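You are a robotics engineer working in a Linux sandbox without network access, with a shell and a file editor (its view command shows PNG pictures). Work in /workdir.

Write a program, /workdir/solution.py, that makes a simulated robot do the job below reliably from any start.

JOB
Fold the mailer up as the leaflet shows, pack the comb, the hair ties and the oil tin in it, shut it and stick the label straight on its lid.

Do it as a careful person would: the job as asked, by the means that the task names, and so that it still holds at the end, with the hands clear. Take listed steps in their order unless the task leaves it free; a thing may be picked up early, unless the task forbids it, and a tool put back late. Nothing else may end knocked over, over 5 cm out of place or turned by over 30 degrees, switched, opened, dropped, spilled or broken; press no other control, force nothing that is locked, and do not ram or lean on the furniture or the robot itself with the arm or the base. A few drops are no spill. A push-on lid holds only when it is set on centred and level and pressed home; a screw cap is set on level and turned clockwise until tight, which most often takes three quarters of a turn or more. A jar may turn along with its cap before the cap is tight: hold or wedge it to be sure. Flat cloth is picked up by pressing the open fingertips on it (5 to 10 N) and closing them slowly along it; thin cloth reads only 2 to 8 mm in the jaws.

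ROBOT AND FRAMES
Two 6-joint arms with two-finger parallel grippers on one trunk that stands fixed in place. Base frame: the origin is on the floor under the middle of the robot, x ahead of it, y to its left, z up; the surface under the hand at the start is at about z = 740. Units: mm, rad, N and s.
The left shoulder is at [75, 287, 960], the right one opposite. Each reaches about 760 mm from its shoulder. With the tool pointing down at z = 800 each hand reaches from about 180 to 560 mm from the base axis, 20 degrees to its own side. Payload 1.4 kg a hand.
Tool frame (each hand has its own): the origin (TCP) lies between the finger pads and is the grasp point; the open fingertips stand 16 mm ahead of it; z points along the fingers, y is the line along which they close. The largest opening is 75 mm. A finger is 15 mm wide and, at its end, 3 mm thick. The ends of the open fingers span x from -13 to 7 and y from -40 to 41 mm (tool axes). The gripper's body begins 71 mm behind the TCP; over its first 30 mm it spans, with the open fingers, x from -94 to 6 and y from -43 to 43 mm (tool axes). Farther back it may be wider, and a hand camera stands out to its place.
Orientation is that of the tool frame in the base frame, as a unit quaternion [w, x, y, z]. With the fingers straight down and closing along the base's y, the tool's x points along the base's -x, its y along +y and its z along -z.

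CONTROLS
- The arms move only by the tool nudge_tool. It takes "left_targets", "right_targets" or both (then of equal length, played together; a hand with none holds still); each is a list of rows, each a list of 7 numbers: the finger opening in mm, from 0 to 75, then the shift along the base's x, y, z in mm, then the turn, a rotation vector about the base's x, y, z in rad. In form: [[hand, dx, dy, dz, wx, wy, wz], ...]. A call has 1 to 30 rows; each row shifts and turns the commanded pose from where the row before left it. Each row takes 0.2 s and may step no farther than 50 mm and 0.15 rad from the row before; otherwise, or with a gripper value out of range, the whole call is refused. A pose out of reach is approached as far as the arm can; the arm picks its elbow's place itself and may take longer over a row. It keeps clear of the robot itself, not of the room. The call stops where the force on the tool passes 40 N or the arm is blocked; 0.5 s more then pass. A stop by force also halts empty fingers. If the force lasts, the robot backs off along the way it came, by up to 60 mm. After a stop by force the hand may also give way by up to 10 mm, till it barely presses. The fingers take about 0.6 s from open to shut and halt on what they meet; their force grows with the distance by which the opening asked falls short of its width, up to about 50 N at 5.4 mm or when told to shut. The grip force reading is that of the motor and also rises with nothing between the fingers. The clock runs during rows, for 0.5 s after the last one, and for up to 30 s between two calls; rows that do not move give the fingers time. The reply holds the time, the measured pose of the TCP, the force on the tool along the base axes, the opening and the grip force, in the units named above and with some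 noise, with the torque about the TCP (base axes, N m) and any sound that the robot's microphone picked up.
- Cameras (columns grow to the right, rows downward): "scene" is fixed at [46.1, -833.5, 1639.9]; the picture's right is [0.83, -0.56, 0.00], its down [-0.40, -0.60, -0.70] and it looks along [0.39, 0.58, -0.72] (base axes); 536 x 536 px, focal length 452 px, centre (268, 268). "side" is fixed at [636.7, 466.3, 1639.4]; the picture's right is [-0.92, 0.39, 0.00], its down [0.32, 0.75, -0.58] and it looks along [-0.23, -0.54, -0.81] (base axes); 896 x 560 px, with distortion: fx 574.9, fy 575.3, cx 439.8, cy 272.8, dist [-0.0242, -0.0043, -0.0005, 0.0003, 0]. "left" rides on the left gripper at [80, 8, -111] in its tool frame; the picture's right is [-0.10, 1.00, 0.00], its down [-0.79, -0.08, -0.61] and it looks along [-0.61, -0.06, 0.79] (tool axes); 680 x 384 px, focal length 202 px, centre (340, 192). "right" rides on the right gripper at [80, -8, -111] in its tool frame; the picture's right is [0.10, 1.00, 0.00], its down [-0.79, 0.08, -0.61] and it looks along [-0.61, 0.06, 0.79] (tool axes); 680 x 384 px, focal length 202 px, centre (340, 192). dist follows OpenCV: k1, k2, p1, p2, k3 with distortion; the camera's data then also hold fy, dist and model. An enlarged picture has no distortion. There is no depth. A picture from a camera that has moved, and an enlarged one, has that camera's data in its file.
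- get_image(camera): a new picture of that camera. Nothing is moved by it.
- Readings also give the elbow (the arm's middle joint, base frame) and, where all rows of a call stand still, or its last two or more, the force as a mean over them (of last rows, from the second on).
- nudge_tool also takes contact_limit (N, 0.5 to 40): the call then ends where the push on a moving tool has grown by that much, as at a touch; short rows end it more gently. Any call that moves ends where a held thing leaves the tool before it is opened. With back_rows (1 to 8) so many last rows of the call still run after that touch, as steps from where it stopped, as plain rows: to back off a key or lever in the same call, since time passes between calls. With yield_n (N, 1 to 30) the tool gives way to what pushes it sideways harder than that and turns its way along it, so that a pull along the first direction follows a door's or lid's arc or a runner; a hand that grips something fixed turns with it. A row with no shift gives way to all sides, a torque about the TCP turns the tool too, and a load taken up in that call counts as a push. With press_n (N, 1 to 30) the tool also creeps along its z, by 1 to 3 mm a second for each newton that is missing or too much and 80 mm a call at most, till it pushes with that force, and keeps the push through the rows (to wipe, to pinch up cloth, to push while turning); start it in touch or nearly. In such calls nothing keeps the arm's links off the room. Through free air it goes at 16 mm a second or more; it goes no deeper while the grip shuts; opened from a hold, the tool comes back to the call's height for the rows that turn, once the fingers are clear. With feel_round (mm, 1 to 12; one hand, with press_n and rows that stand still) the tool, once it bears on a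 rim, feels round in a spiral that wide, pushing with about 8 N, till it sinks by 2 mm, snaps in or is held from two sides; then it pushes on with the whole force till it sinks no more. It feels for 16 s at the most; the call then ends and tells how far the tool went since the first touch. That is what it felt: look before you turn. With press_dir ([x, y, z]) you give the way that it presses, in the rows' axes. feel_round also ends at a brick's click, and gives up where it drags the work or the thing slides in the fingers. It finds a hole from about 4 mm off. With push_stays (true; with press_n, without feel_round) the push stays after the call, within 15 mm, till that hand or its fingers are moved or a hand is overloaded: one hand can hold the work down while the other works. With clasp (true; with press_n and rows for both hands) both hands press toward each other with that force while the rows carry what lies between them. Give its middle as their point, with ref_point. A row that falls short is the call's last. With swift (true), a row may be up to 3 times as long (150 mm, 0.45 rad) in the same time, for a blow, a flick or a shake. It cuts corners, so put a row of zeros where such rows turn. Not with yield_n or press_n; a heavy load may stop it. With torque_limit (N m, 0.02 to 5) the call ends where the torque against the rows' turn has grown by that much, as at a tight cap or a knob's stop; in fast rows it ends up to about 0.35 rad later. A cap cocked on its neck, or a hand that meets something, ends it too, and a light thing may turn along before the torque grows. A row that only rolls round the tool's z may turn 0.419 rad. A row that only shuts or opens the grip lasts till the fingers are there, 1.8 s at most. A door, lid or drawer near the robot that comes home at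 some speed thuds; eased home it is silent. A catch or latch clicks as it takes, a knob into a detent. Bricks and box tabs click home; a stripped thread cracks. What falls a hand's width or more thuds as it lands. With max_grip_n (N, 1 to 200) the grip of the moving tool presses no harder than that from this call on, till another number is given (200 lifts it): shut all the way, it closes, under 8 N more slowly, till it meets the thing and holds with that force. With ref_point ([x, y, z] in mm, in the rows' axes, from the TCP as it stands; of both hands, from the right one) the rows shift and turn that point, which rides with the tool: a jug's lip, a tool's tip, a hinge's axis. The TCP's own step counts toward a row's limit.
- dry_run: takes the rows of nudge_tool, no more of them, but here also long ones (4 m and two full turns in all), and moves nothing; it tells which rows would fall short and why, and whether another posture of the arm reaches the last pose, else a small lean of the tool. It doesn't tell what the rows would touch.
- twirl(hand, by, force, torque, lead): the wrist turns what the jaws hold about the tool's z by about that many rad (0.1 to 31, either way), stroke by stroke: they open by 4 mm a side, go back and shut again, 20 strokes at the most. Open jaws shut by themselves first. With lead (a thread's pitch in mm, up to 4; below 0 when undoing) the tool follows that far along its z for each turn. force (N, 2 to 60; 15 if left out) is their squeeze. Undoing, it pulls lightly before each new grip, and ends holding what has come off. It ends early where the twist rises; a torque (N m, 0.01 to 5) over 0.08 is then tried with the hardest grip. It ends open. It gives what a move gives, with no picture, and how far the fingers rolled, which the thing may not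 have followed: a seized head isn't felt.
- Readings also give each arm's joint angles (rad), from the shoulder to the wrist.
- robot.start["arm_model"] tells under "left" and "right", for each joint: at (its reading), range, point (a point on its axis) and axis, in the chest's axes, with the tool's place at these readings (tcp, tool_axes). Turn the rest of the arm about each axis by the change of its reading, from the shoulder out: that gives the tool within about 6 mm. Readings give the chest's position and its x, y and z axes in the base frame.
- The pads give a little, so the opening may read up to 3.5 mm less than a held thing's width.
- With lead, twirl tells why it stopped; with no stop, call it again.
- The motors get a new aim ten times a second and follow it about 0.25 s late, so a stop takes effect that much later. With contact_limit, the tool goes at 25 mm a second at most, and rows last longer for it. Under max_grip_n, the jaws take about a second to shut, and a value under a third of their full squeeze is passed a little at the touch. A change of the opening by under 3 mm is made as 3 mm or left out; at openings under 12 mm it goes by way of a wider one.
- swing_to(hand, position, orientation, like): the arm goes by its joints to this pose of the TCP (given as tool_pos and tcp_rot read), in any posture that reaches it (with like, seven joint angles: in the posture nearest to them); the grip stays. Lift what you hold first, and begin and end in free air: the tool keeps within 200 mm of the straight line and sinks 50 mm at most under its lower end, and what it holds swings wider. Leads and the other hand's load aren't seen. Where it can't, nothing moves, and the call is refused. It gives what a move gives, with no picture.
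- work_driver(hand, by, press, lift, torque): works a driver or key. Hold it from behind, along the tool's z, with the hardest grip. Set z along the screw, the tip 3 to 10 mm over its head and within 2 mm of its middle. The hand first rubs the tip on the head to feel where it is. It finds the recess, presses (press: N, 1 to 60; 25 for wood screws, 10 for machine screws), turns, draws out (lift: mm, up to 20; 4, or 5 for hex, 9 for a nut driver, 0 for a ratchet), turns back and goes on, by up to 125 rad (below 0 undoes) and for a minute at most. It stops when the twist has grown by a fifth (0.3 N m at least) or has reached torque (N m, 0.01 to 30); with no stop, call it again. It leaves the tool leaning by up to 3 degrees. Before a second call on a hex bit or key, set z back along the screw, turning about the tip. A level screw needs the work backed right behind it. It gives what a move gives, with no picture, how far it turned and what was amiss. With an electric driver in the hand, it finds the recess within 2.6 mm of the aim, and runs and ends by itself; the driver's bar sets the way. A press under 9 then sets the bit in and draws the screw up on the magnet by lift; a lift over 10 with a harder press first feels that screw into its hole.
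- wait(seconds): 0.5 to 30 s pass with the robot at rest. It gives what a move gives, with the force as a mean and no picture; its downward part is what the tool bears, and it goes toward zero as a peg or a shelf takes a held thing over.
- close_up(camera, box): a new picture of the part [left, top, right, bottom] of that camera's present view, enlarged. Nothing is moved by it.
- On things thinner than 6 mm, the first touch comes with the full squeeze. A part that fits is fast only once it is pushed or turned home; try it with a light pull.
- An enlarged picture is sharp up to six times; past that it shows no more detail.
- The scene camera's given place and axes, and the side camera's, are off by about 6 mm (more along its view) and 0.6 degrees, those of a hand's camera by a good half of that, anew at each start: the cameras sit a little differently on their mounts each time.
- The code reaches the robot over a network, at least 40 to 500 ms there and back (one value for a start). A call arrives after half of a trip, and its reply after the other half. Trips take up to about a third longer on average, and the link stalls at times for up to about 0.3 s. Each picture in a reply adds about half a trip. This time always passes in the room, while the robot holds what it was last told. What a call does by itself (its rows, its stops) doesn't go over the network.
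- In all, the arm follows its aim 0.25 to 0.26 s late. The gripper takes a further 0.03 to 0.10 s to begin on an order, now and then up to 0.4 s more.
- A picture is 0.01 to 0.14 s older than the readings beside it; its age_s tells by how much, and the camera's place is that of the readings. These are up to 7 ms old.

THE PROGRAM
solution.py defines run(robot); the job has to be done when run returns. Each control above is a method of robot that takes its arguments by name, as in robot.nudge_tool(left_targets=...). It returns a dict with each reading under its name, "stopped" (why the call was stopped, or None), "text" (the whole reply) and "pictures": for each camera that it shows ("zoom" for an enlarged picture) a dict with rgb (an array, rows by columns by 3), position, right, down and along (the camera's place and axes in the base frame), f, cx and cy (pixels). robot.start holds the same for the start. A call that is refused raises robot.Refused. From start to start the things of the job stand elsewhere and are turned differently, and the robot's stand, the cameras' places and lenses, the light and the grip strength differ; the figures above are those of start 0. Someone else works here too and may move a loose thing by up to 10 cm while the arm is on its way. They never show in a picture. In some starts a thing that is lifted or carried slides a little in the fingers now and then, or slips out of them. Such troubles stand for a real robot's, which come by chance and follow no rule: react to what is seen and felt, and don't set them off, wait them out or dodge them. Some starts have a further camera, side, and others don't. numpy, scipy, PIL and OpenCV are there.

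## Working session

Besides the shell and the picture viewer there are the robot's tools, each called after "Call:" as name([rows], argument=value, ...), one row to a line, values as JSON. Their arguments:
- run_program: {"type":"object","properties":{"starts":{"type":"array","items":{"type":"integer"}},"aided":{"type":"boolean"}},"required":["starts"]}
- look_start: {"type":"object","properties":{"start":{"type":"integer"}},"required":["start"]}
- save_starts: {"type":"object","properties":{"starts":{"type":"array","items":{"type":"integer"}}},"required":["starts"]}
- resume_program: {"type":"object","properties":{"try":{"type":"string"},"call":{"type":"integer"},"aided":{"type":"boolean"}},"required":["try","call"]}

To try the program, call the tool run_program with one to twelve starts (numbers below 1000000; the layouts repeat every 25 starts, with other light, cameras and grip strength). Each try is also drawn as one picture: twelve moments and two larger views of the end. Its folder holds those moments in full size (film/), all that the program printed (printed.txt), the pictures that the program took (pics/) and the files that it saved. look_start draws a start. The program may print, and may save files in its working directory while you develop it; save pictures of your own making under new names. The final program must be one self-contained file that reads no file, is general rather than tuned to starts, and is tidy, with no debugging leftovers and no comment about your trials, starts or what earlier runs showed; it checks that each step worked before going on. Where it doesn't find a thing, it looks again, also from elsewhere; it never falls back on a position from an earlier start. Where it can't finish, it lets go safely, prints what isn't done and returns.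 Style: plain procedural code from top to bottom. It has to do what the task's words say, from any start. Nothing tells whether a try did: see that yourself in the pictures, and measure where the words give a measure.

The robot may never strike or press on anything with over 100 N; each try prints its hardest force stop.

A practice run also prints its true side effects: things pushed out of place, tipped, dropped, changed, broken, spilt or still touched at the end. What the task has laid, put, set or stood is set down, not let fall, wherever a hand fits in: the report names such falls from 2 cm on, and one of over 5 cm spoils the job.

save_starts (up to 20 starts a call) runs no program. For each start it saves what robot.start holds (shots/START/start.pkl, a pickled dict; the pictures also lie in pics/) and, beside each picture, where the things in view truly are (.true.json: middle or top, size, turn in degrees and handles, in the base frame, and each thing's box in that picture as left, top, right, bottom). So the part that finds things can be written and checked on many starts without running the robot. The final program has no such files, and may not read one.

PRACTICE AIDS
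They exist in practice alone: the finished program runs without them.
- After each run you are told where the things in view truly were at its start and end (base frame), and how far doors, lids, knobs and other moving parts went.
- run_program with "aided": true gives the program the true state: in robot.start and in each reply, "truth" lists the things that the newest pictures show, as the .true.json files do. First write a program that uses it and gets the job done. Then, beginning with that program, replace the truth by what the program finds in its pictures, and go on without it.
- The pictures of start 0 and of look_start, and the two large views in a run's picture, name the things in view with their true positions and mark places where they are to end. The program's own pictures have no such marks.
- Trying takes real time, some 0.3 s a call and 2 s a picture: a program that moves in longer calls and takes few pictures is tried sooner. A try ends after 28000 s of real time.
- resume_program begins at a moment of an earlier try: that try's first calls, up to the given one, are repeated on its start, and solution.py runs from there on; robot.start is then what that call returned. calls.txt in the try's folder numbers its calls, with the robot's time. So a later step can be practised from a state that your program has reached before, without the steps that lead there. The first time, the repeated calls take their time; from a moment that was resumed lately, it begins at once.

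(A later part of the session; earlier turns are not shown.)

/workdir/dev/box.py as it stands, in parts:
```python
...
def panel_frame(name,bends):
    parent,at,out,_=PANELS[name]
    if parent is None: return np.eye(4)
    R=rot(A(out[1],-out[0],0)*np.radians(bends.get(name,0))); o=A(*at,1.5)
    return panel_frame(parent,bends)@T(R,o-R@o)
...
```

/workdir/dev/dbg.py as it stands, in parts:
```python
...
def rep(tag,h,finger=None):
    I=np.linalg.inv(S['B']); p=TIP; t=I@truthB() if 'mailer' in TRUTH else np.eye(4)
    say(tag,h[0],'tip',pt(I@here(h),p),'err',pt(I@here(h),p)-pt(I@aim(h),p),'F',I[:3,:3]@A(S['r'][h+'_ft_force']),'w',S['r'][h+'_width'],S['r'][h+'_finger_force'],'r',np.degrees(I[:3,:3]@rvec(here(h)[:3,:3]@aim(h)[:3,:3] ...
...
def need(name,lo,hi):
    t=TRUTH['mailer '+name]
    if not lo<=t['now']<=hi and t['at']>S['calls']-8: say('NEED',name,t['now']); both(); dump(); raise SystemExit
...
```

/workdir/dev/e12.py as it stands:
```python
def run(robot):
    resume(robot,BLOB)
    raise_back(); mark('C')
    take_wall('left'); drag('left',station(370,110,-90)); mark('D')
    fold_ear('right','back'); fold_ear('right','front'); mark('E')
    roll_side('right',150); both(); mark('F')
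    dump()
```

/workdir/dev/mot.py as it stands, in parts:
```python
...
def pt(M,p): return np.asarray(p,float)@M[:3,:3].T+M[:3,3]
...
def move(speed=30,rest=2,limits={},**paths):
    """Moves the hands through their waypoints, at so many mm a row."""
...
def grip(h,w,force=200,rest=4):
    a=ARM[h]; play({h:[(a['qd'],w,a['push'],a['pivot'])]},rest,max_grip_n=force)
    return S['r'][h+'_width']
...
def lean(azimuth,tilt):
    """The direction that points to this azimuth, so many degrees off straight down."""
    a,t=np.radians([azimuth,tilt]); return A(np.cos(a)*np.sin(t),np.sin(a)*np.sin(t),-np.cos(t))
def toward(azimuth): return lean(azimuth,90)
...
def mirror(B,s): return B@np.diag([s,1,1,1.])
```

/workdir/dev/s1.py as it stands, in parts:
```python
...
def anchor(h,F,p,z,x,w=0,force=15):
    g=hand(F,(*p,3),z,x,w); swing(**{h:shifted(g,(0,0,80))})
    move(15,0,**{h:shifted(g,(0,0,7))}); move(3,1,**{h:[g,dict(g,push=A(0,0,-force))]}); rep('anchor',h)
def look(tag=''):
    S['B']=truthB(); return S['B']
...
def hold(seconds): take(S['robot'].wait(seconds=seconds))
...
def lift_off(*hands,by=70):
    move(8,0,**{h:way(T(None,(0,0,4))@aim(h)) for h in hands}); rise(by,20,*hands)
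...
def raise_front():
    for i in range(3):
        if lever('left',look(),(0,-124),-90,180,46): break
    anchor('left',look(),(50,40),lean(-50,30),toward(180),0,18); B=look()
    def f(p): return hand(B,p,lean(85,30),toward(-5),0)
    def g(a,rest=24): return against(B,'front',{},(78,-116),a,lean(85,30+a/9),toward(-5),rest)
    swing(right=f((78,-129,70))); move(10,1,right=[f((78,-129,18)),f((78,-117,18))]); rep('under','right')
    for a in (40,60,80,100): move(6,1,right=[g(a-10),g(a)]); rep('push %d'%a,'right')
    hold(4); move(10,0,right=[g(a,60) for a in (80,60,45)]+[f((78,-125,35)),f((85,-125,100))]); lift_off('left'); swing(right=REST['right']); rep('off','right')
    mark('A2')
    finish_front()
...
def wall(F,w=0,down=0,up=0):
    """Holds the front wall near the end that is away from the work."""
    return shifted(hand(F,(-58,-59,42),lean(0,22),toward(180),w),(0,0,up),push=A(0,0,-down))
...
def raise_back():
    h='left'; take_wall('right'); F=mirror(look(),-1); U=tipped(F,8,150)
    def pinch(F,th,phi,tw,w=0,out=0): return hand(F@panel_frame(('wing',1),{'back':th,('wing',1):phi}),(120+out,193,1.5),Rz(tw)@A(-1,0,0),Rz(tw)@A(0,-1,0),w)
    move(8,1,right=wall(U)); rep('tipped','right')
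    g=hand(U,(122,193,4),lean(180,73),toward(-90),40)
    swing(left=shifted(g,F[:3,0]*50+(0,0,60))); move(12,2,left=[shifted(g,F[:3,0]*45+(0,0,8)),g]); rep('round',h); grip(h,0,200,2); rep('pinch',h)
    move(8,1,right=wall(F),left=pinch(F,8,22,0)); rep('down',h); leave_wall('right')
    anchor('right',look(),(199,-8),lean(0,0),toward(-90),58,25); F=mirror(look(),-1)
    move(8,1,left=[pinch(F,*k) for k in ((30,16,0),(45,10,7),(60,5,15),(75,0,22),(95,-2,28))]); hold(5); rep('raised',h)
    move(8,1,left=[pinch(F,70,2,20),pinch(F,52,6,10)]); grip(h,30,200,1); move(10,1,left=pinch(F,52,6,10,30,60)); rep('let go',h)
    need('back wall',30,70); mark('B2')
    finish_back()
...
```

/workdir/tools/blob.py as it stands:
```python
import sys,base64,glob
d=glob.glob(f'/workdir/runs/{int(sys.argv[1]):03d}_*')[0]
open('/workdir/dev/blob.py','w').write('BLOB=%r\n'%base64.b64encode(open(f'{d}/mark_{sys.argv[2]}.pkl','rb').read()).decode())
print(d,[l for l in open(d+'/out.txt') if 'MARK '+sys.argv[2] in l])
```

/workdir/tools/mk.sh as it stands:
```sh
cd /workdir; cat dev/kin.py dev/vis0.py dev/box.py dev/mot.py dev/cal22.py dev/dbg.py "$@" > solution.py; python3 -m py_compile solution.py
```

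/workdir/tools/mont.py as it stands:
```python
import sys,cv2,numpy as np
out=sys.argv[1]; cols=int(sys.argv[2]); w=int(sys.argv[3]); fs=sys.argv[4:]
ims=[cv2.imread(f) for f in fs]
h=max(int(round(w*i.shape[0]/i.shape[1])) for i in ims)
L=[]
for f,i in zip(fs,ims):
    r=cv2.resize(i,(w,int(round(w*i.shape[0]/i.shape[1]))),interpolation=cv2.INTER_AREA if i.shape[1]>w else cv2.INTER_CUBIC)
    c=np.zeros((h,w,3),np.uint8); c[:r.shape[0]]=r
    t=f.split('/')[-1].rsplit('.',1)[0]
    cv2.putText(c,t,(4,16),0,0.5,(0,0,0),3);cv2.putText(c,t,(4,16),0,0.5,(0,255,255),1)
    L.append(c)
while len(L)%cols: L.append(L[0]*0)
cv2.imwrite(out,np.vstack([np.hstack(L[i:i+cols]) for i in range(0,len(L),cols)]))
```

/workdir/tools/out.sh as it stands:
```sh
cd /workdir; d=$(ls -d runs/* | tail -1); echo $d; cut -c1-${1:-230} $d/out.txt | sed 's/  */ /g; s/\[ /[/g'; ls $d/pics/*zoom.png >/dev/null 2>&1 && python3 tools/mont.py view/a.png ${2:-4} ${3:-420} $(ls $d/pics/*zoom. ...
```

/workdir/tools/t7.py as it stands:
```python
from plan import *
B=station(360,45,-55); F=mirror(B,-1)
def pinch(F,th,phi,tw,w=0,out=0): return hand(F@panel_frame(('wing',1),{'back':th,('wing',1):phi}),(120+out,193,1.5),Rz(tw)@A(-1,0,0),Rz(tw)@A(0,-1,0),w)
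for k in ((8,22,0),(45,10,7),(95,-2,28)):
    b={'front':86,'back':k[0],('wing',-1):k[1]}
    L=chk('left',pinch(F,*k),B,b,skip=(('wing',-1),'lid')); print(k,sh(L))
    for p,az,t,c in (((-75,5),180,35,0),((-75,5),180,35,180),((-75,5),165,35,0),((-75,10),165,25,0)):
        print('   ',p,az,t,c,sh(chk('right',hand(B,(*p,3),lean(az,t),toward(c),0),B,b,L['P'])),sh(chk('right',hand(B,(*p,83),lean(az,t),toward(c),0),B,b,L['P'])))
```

```bash
cd /workdir; sed -i "s/for p,az,t,c in .*/for p,az,t,c in (((-65,15),145,40,-35),((-65,15),140,35,-20),((-65,15),150,40,0),((-65,20),135,35,-10)):/; s/(95,-2,28)/(90,-2,28)/; s/(45,10,7),//" tools/t7.py; cd tools; python3 t7.py
```

```text
(8, 22, 0) (e0 j5:27 (58, flap, 18) t15 p129 a999)
    (-65, 15) 145 40 -35 (e0 j5:63 (-20, front, 130) t13 p133 a148) (e0 j5:63 (45, front, 130) t93 p136 a177)
    (-65, 15) 140 35 -20 (e0 j6:67 (3, front, 130) t13 p100 a145) (e0 j6:67 (58, front, 68) t93 p124 a175)
    (-65, 15) 150 40 0 (e0 j6:44 (2, front, 68) t11 p86 a155) (e0 j6:44 (49, front, 68) t91 p106 a177)
    (-65, 20) 135 35 -10 (e0 j6:57 (0, front, 101) t13 p84 a137) (e0 j6:57 (54, front, 68) t93 p105 a174)
(90, -2, 28) (e0 j3:17 (45, flap, 18) t106 p89 a999)
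    (-65, 15) 145 40 -35 (e0 j5:63 (-20, front, 130) t13 p133 a46) (e0 j5:63 (-1, flap, 68) t93 p136 a48)
    (-65, 15) 140 35 -20 (e0 j6:67 (3, front, 130) t13 p100 a29) (e0 j6:67 (14, flap, 68) t93 p124 a37)
    (-65, 15) 150 40 0 (e0 j6:44 (2, front, 68) t11 p86 a48) (e0 j6:44 (22, lid, 68) t91 p106 a44)
    (-65, 20) 135 35 -10 (e0 j6:57 (0, front, 101) t13 p84 a31) (e0 j6:57 (24, lid, 68) t93 p105 a27)
```

```bash
cd /workdir; python3 - <<'E'
s=open('dev/s1.py').read()
a=s.index("    anchor('right',look(),(199,-8),lean(0,0),toward(-90),58,25); F=mirror"); b=s.index("    need('back wall',30,70)")
s=s[:a]+'''    grip(h,0,15,0); anchor('right',look(),(-58,20),lean(152,36),toward(-5),0,22); F=mirror(look(),-1)
    def pull(th,phi,tw,rest=0):
        g=pinch(F,th,phi,tw); M=F@panel_frame('back',{'back':th})
        return dict(g,push=M[:3,2]*np.clip((th-rest)*0.06,0,2.6),pivot=pt(np.linalg.inv(g['G'])@M,(120,124,1.5)))
    for k in ((30,16,0),(45,10,7),(60,5,15),(75,0,22),(90,-2,28)): move(8,1,left=pull(*k)); rep('pull %d'%k[0],h)
    hold(5); rep('raised',h)
    move(8,1,left=[pull(70,2,20,50),pull(50,6,10,50)]); grip(h,30,200,1); move(10,1,left=pinch(F,50,6,10,30,60)); rep('let go',h); lift_off('right',by=90)
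'''+s[b:]
s=s.replace("""    B=look()
    move(15,0""","""    anchor('right',look(),(199,-8),lean(0,0),toward(-90),58,25); B=look()
    move(15,0""")
s=s.replace("grip(h,0,200,2); rep('pinch',h)\n    move(8,1,right=wall(F)","grip(h,0,15,3); rep('pinch',h)\n    move(8,1,right=wall(F)").replace("    grip(h,0,15,0); anchor","    anchor")
open('dev/s1.py','w').write(s)
E
tools/mk.sh dev/blob.py dev/s1.py dev/e12.py
```

```text
(no output)
```

Call:
resume_program(try="038_start22", call=66, aided=true)

```text
start 22: the program ran to its end; ended at 313 s after 50 calls; force stops 0; side effects: kit box left front ear is still touched; picture: runs/043_start22/film.png
truly, at the start (base frame, mm): mailer middle [313.0, -4.0, 741.0], turned -68.0 degrees; comb middle [619.0, 320.0, 748.0], turned 14.0 degrees; mailer inside top [317.0, -2.0, 743.0], turned -68.0 degrees; hair ties middle [435.0, 397.0, 748.0], turned 43.0 degrees; oil tin middle [360.0, 240.0, 749.0], turned -49.0 degrees; label middle [412.0, -304.0, 815.0], turned -96.0 degrees; mailer front wall middle [228.0, -37.0, 741.0], turned to 0.0 degrees (shut 90.0, open 0.0); mailer left inner wall middle [239.0, 184.0, 741.0], turned to 0.0 degrees (shut 90.0, open 0.0); mailer left back ear middle [352.0, 142.0, 741.0], turned to 0.0 degrees (shut 90.0, open 0.0); mailer left wall top middle [252.0, 152.0, 741.0], turned to 0.0 degrees (shut 90.0, open 0.0); mailer right front ear middle [274.0, -149.0, 741.0], turned to -0.0 degrees (shut 90.0, open 0.0); mailer left outer wall middle [265.0, 118.0, 741.0], turned to -0.0 degrees (shut 90.0, open 0.0); mailer left front ear middle [185.0, 76.0, 741.0], turned to -0.0 degrees (shut 90.0, open 0.0); mailer right outer wall middle [362.0,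 -125.0, 741.0], turned to -0.0 degrees (shut 90.0, open 0.0); mailer left lid wing middle [442.0, 167.0, 741.0], turned to 0.0 degrees (shut 90.0, open 0.0); mailer back wall middle [399.0, 30.0, 741.0], turned to -0.0 degrees (shut 90.0, open 0.0)
truly, at the end (base frame, mm): mailer middle [305.0, -42.0, 741.0], turned -40.0 degrees; comb middle [494.0, 479.0, 748.0], turned 19.0 degrees; mailer inside top [308.0, -39.0, 743.0], turned -40.0 degrees; hair ties middle [332.0, 512.0, 748.0], turned 29.0 degrees; oil tin middle [222.0, 462.0, 749.0], turned -8.0 degrees; label middle [412.0, -304.0, 815.0], turned -96.0 degrees; mailer left lid wing middle [316.0, 142.0, 827.0], turned to 9.4 degrees (shut 90.0, open 0.0); mailer right front ear middle [354.0, -171.0, 772.0], turned to -10.0 degrees (shut 90.0, open 0.0); mailer tuck flap middle [444.0, 120.0, 882.0], turned to -2.0 degrees (shut 90.0, open 0.0); label feeder middle [454.0, -308.0, 777.0], turned -96.0 degrees; mailer front wall middle [265.0, -89.0, 774.0], turned to 85.1 degrees (shut 90.0, open 0.0); mailer left back ear middle [266.0, 99.0, 762.0], turned to 0.1 degrees (shut 90.0, open 0.0); mailer lid middle [402.0, 72.0, 824.0], turned to 0.7 degrees (shut 90.0, open 0.0); mailer right outer wall middle [405.0, -127.0, 742.0], turned to 0.0 degrees (shut 90.0, open 0.0); mailer right wall top middle [432.0, -150.0, 742.0], turned to 0.2 degrees (shut 90.0, open 0.0); mailer right inner wall middle [459.0, -173.0, 742.0], turned to 0.3 degrees (shut 90.0, open 0.0)
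truly, parts that move: mailer front wall turns from 90 (shut) to 0 (open) degrees: 0 at the start, 0 to 91.8 on the way, 85.1 at the end; mailer left inner wall turns from 90 (shut) to 0 (open) degrees: 0 at the start, 0 to 0 on the way, -0 at the end; mailer left back ear turns from 90 (shut) to 0 (open) degrees: 0 at the start, 0 to 0.2 on the way, 0.1 at the end; mailer left wall top turns from 90 (shut) to 0 (open) degrees: 0 at the start, 0 to 0.1 on the way, 0.1 at the end; mailer right front ear turns from 90 (shut) to 0 (open) degrees: -0 at the start, -10.1 to -0 on the way, -10 at the end; mailer left outer wall turns from 90 (shut) to 0 (open) degrees: -0 at the start, -0 to 0.1 on the way, 0 at the end; mailer left front ear turns from 90 (shut) to 0 (open) degrees: -0 at the start, -10.1 to -0 on the way, -10.1 at the end; mailer right outer wall turns from 90 (shut) to 0 (open) degrees: -0 at the start, -0.2 to 4.7 on the way, 0 at the end
```

```bash
cd /workdir; tools/out.sh 200 4 420 | sed 's/lfe.-10//; s/rfe.-10//' | tail -n +5
```

```text
74/212 pinch l tip [-116.4 192.5 41.7] err [2.4 -0.5 -0.1] F [-0.8 0.3 2.5] w 2.3 18.6 r [-0.3 -0.1 -0.1] B [7. 3. -1.] fw=87  llw=17 lid=2 rbe=6  riw=1 row=5 rwt=1
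75/214 down l tip [-117.2 186.1 31.2] err [0.4 -3.9 -1.1] F [-2.4 1. 1.2] w 2.3 18.7 r [-1.3 0.3 -0.3] B [5. -1. -1.] fw=92  llw=22 lid=3 rbe=1  riw=1 rwt=1
81/224 anchor r tip [-53. 12.1 -4.3] err [5. -7.8 -7.3] F [2.1 -3.4 25.9] w 0.0 40.1 r [-1.5 -1.5 -0.2] B [-0. 1. 0.] bw=5 fw=87  llw=22 lid=2 rbe~1  riw~1 rwt~1
82/226 pull 30 l tip [-124.8 169.3 68.1] err [-6. -1.2 -8.2] F [-6. 3.4 -3.5] w 2.5 18.9 r [-2.6 1.2 1.3] B [0. 0. 0.] bw=20 fw=87  llw=19 lid=8 rbe~1  riw~1 rwt~1
83/228 pull 45 l tip [-125. 152.5 90.1] err [-5.5 2.8 -10.3] F [-3.9 2.9 -4.8] w 2.7 17.8 r [-3.8 2.1 3.3] B [0. 0. -1.] bw=33 fw=87  llw=16 lid=7 rbe~1  riw~1 rwt~1
84/230 pull 60 l tip [-126.7 125.4 111.7] err [-6.8 1.9 -7.3] F [-3.8 3.1 -2.5] w 2.7 17.3 r [-2.9 2.4 3. ] B [0. 0. -1.] bw=50 fw=87  llw=12 lid=6 rbe~1  riw~1 rwt~1
85/232 pull 75 l tip [-127.9 95.4 125.1] err [-7.9 1.7 -5.8] F [-6.3 4.8 -1.5] w 2.9 17.7 r [-2.7 2. 2.6] B [0. 0. -1.] bw=68 fw=87  llw=6 lid=5 rbe~1  riw~1 rwt~1
86/234 pull 90 l tip [-129. 60.4 129.4] err [-9.1 0.3 -6.1] F [-7.2 3.6 2.3] w 2.9 18.1 r [-2.4 1.8 2.6] B [0. 0. -1.] bw=85 fw=87  llw=4 lid=3 rbe~1  riw~1 rwt~1
87/240 raised l tip [-128.7 60.4 129.8] err [-8.8 0.2 -5.7] F [-7.7 5.2 2.8] w 2.9 18.4 r [-2.2 1.8 2.5] B [1. -1. -1.] bw=85 fw=87  llw=4 lid=3 rbe~1  riw~1 rwt~1
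90/247 let go l tip [-177.7 139.3 109.1] err [1.8 1.6 -1.3] F [0.5 -0.2 -2.8] w 29.5 0.0 r [-0.3 0.6 0.2] B [1. 0. -1.] bw=42 fw=87  llw=9 rbe~1  riw~1 rwt~1
92/250 MARK B2
95/259 anchor r tip [198.2 -8.7 0.1] err [-0.8 -0.7 -2.9] F [1.1 -1.6 29.1] w 58.1 0.1 r [-0.3 -0. -0.2] B [0. 0. 0.] bw~42 fw~87  llw=9 rbe=1 
96/262 IK short left 13.2 [495. 68.5 778.5] [13.3 95. 9.5 86.3 24.5 -39.6]
97/268 under l tip [49.7 115.2 32.9] err [-3.1 13.7 3.5] F [-2.3 0.7 0.5] w 0.0 41.8 r [1.7 -0.4 1.3] B [0. 0. 0.] bw=47 fw~87  llw=10 rbe=1  rlw=1 tf=-2
97/268 IK short left 10.0 [490.5 65.7 789.3] [13.8 86. 25.3 80. 25.1 -35.2]
97/268 IK short left 13.1 [483.9 61.4 795.9] [14.4 94.1 7.3 86.3 26.2 -29.3]
98/270 TEXT ['the left forearm leant on something, up to 5 N']
98/270 push 60 l tip [55.5 107.9 40.7] err [-5.3 11. -5. ] F [-1.7 2.8 -1.9] w 0.0 41.2 r [1.3 0.1 0.8] B [0. 0. 0.] bw=54 fw~87  llw=10 lid=-4 rbe=1  rlw=1 row=1 tf=-7
98/270 IK short left 24.5 [476.7 56.4 801.4] [15.5 96.7 3.7 86.3 28.8 -22.2]
98/270 IK short left 192.4 [468.6 51. 805.3] [16.6 116.3 3.7 86.3 31.4 -15.8]
99/273 STOPPED stopped in row 11 (left hand): the arm was blocked (forearm on something outside); the commanded pose is now the measured one
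99/273 TEXT ['the left forearm leant on something, up to 16 N']
100/275 STOPPED stopped in row 4 (left hand): the arm was blocked (forearm on something outside); the commanded pose is now the measured one
100/275 TEXT ['the left forearm leant on something, up to 11 N']
101/277 STOPPED stopped in row 4 (left hand): the arm was blocked (forearm on something outside); the commanded pose is now the measured one
101/277 TEXT ['the left forearm leant on something, up to 10 N']
101/277 push 80 l tip [37.1 106.1 1.4] err [0. 0. 0.] F [-1. 2.2 6.8] w 0.0 42.4 r [0. 0. 0.] B [7. -33. 9.] bw=36 fw~87  llw~10 lid=-3 rbe=1  rlw=1 tf=-4
102/281 push 100 l tip [48.1 30.6 40.9] err [-6.9 -22.4 -17.4] F [2.8 4.7 -1.9] w 0.0 41.8 r [-3.3 3.3 -1.4] B [15. -66. 19.] bw=61 fw=86  llw~10 lid=1 rbe=1  riw=1 rlw=1 rwt=2 tf~
103/283 push 120 l tip [45.5 9.2 31.6] err [-9.5 -24.8 -21.3] F [2.1 2.9 -0.9] w 0.0 42.0 r [-3.2 3.9 -1.4] B [26. -82. 19.] bw=68 fw=86  llw~10 lid=2 rbe=1  rlw=1 row=2 tf~-4
104/285 push 139 l tip [38.4 -2.8 14.1] err [-16.6 -21.4 -27.8] F [2.6 2.6 -1. ] w 0.0 41.2 r [-2. 5.2 -1. ] B [37. -94. 19.] bw=70 fw=85  llw~10 lid=2 rbe=1  rlw=1 tf~-4
105/287 press l tip [27.6 4.1 0.5] err [-27.4 -11.8 -38.5] F [-0.8 2.1 8.1] w 0.0 41.8 r [1.2 7.6 -1.1] B [37. -94. 19.] bw=69 fw~85  llw~10 lid=3 rbe=1  rlw=1 tf~-4
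106/295 held l tip [27.6 4.1 0.5] err [-27.4 -11.8 -38.5] F [-0. 2.6 6.7] w 0.0 42.5 r [1.2 7.6 -1.1] B [37. -94. 19.] bw=69 fw~85  llw~10 lid=3 rbe=1  rlw=1 tf~-4
107/299 back l tip [53.4 75.7 35.1] err [-1.6 -6.5 -18.5] F [-3. -3.9 1. ] w 0.0 41.5 r [0.2 2.2 -0.6] B [37. -94. 18.] bw=42 fw~85  llw~10 rbe=1  rlw=1 tf=-2
111/306 done l tip [-149.9 131.8 172.4] err [0.1 -8.1 -7.6] F [0.1 0.6 -1. ] w 0.0 41.6 r [-0.9 0.8 -0.5] B [37. -94. 19.] bw~42 fw~85  llw=9 rbe=1  rlw=1 tf=-2
112/310 RESYNC [np.float64(15.561654026360689), np.float64(2.8375687966059093)]
114/312 NEED back wall 42.1
```

```bash
cd /workdir; ls dev tools runs | head -120
```

```text
dev:
blob.py
box.py
cal22.py
dbg.py
e1.py
e10.py
e11.py
e12.py
e2.py
e3.py
e4.py
e5.py
e6.py
e7.py
e8.py
e9.py
kin.py
mot.py
mot_old.py
s1.py
vis0.py

runs:
003_start11
004_start11
005_start22
006_start22
007_start22
008_start22
009_start22
010_start22
011_start22
011_start6
012_start22
013_start22
014_start22
015_start22
016_start22
017_start22
018_start22
019_start22
020_start22
021_start22
022_start22
023_start22
024_start22
025_start22
026_start22
027_start22
028_start22
029_start22
030_start22
031_start22
032_start22
033_start22
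034_start22
035_start22
036_start22
037_start22
038_start22
039_start22
040_start22
041_start22
042_start22
043_start22

tools:
blob.py
col.py
common.py
geo.py
kp.py
lay.py
mk.sh
mont.py
off.py
out.sh
plan.py
reach.py
t1.py
t2.py
t3.py
t4.py
t5.py
t6.py
t7.py
t8.py
t9.py
top.py
```

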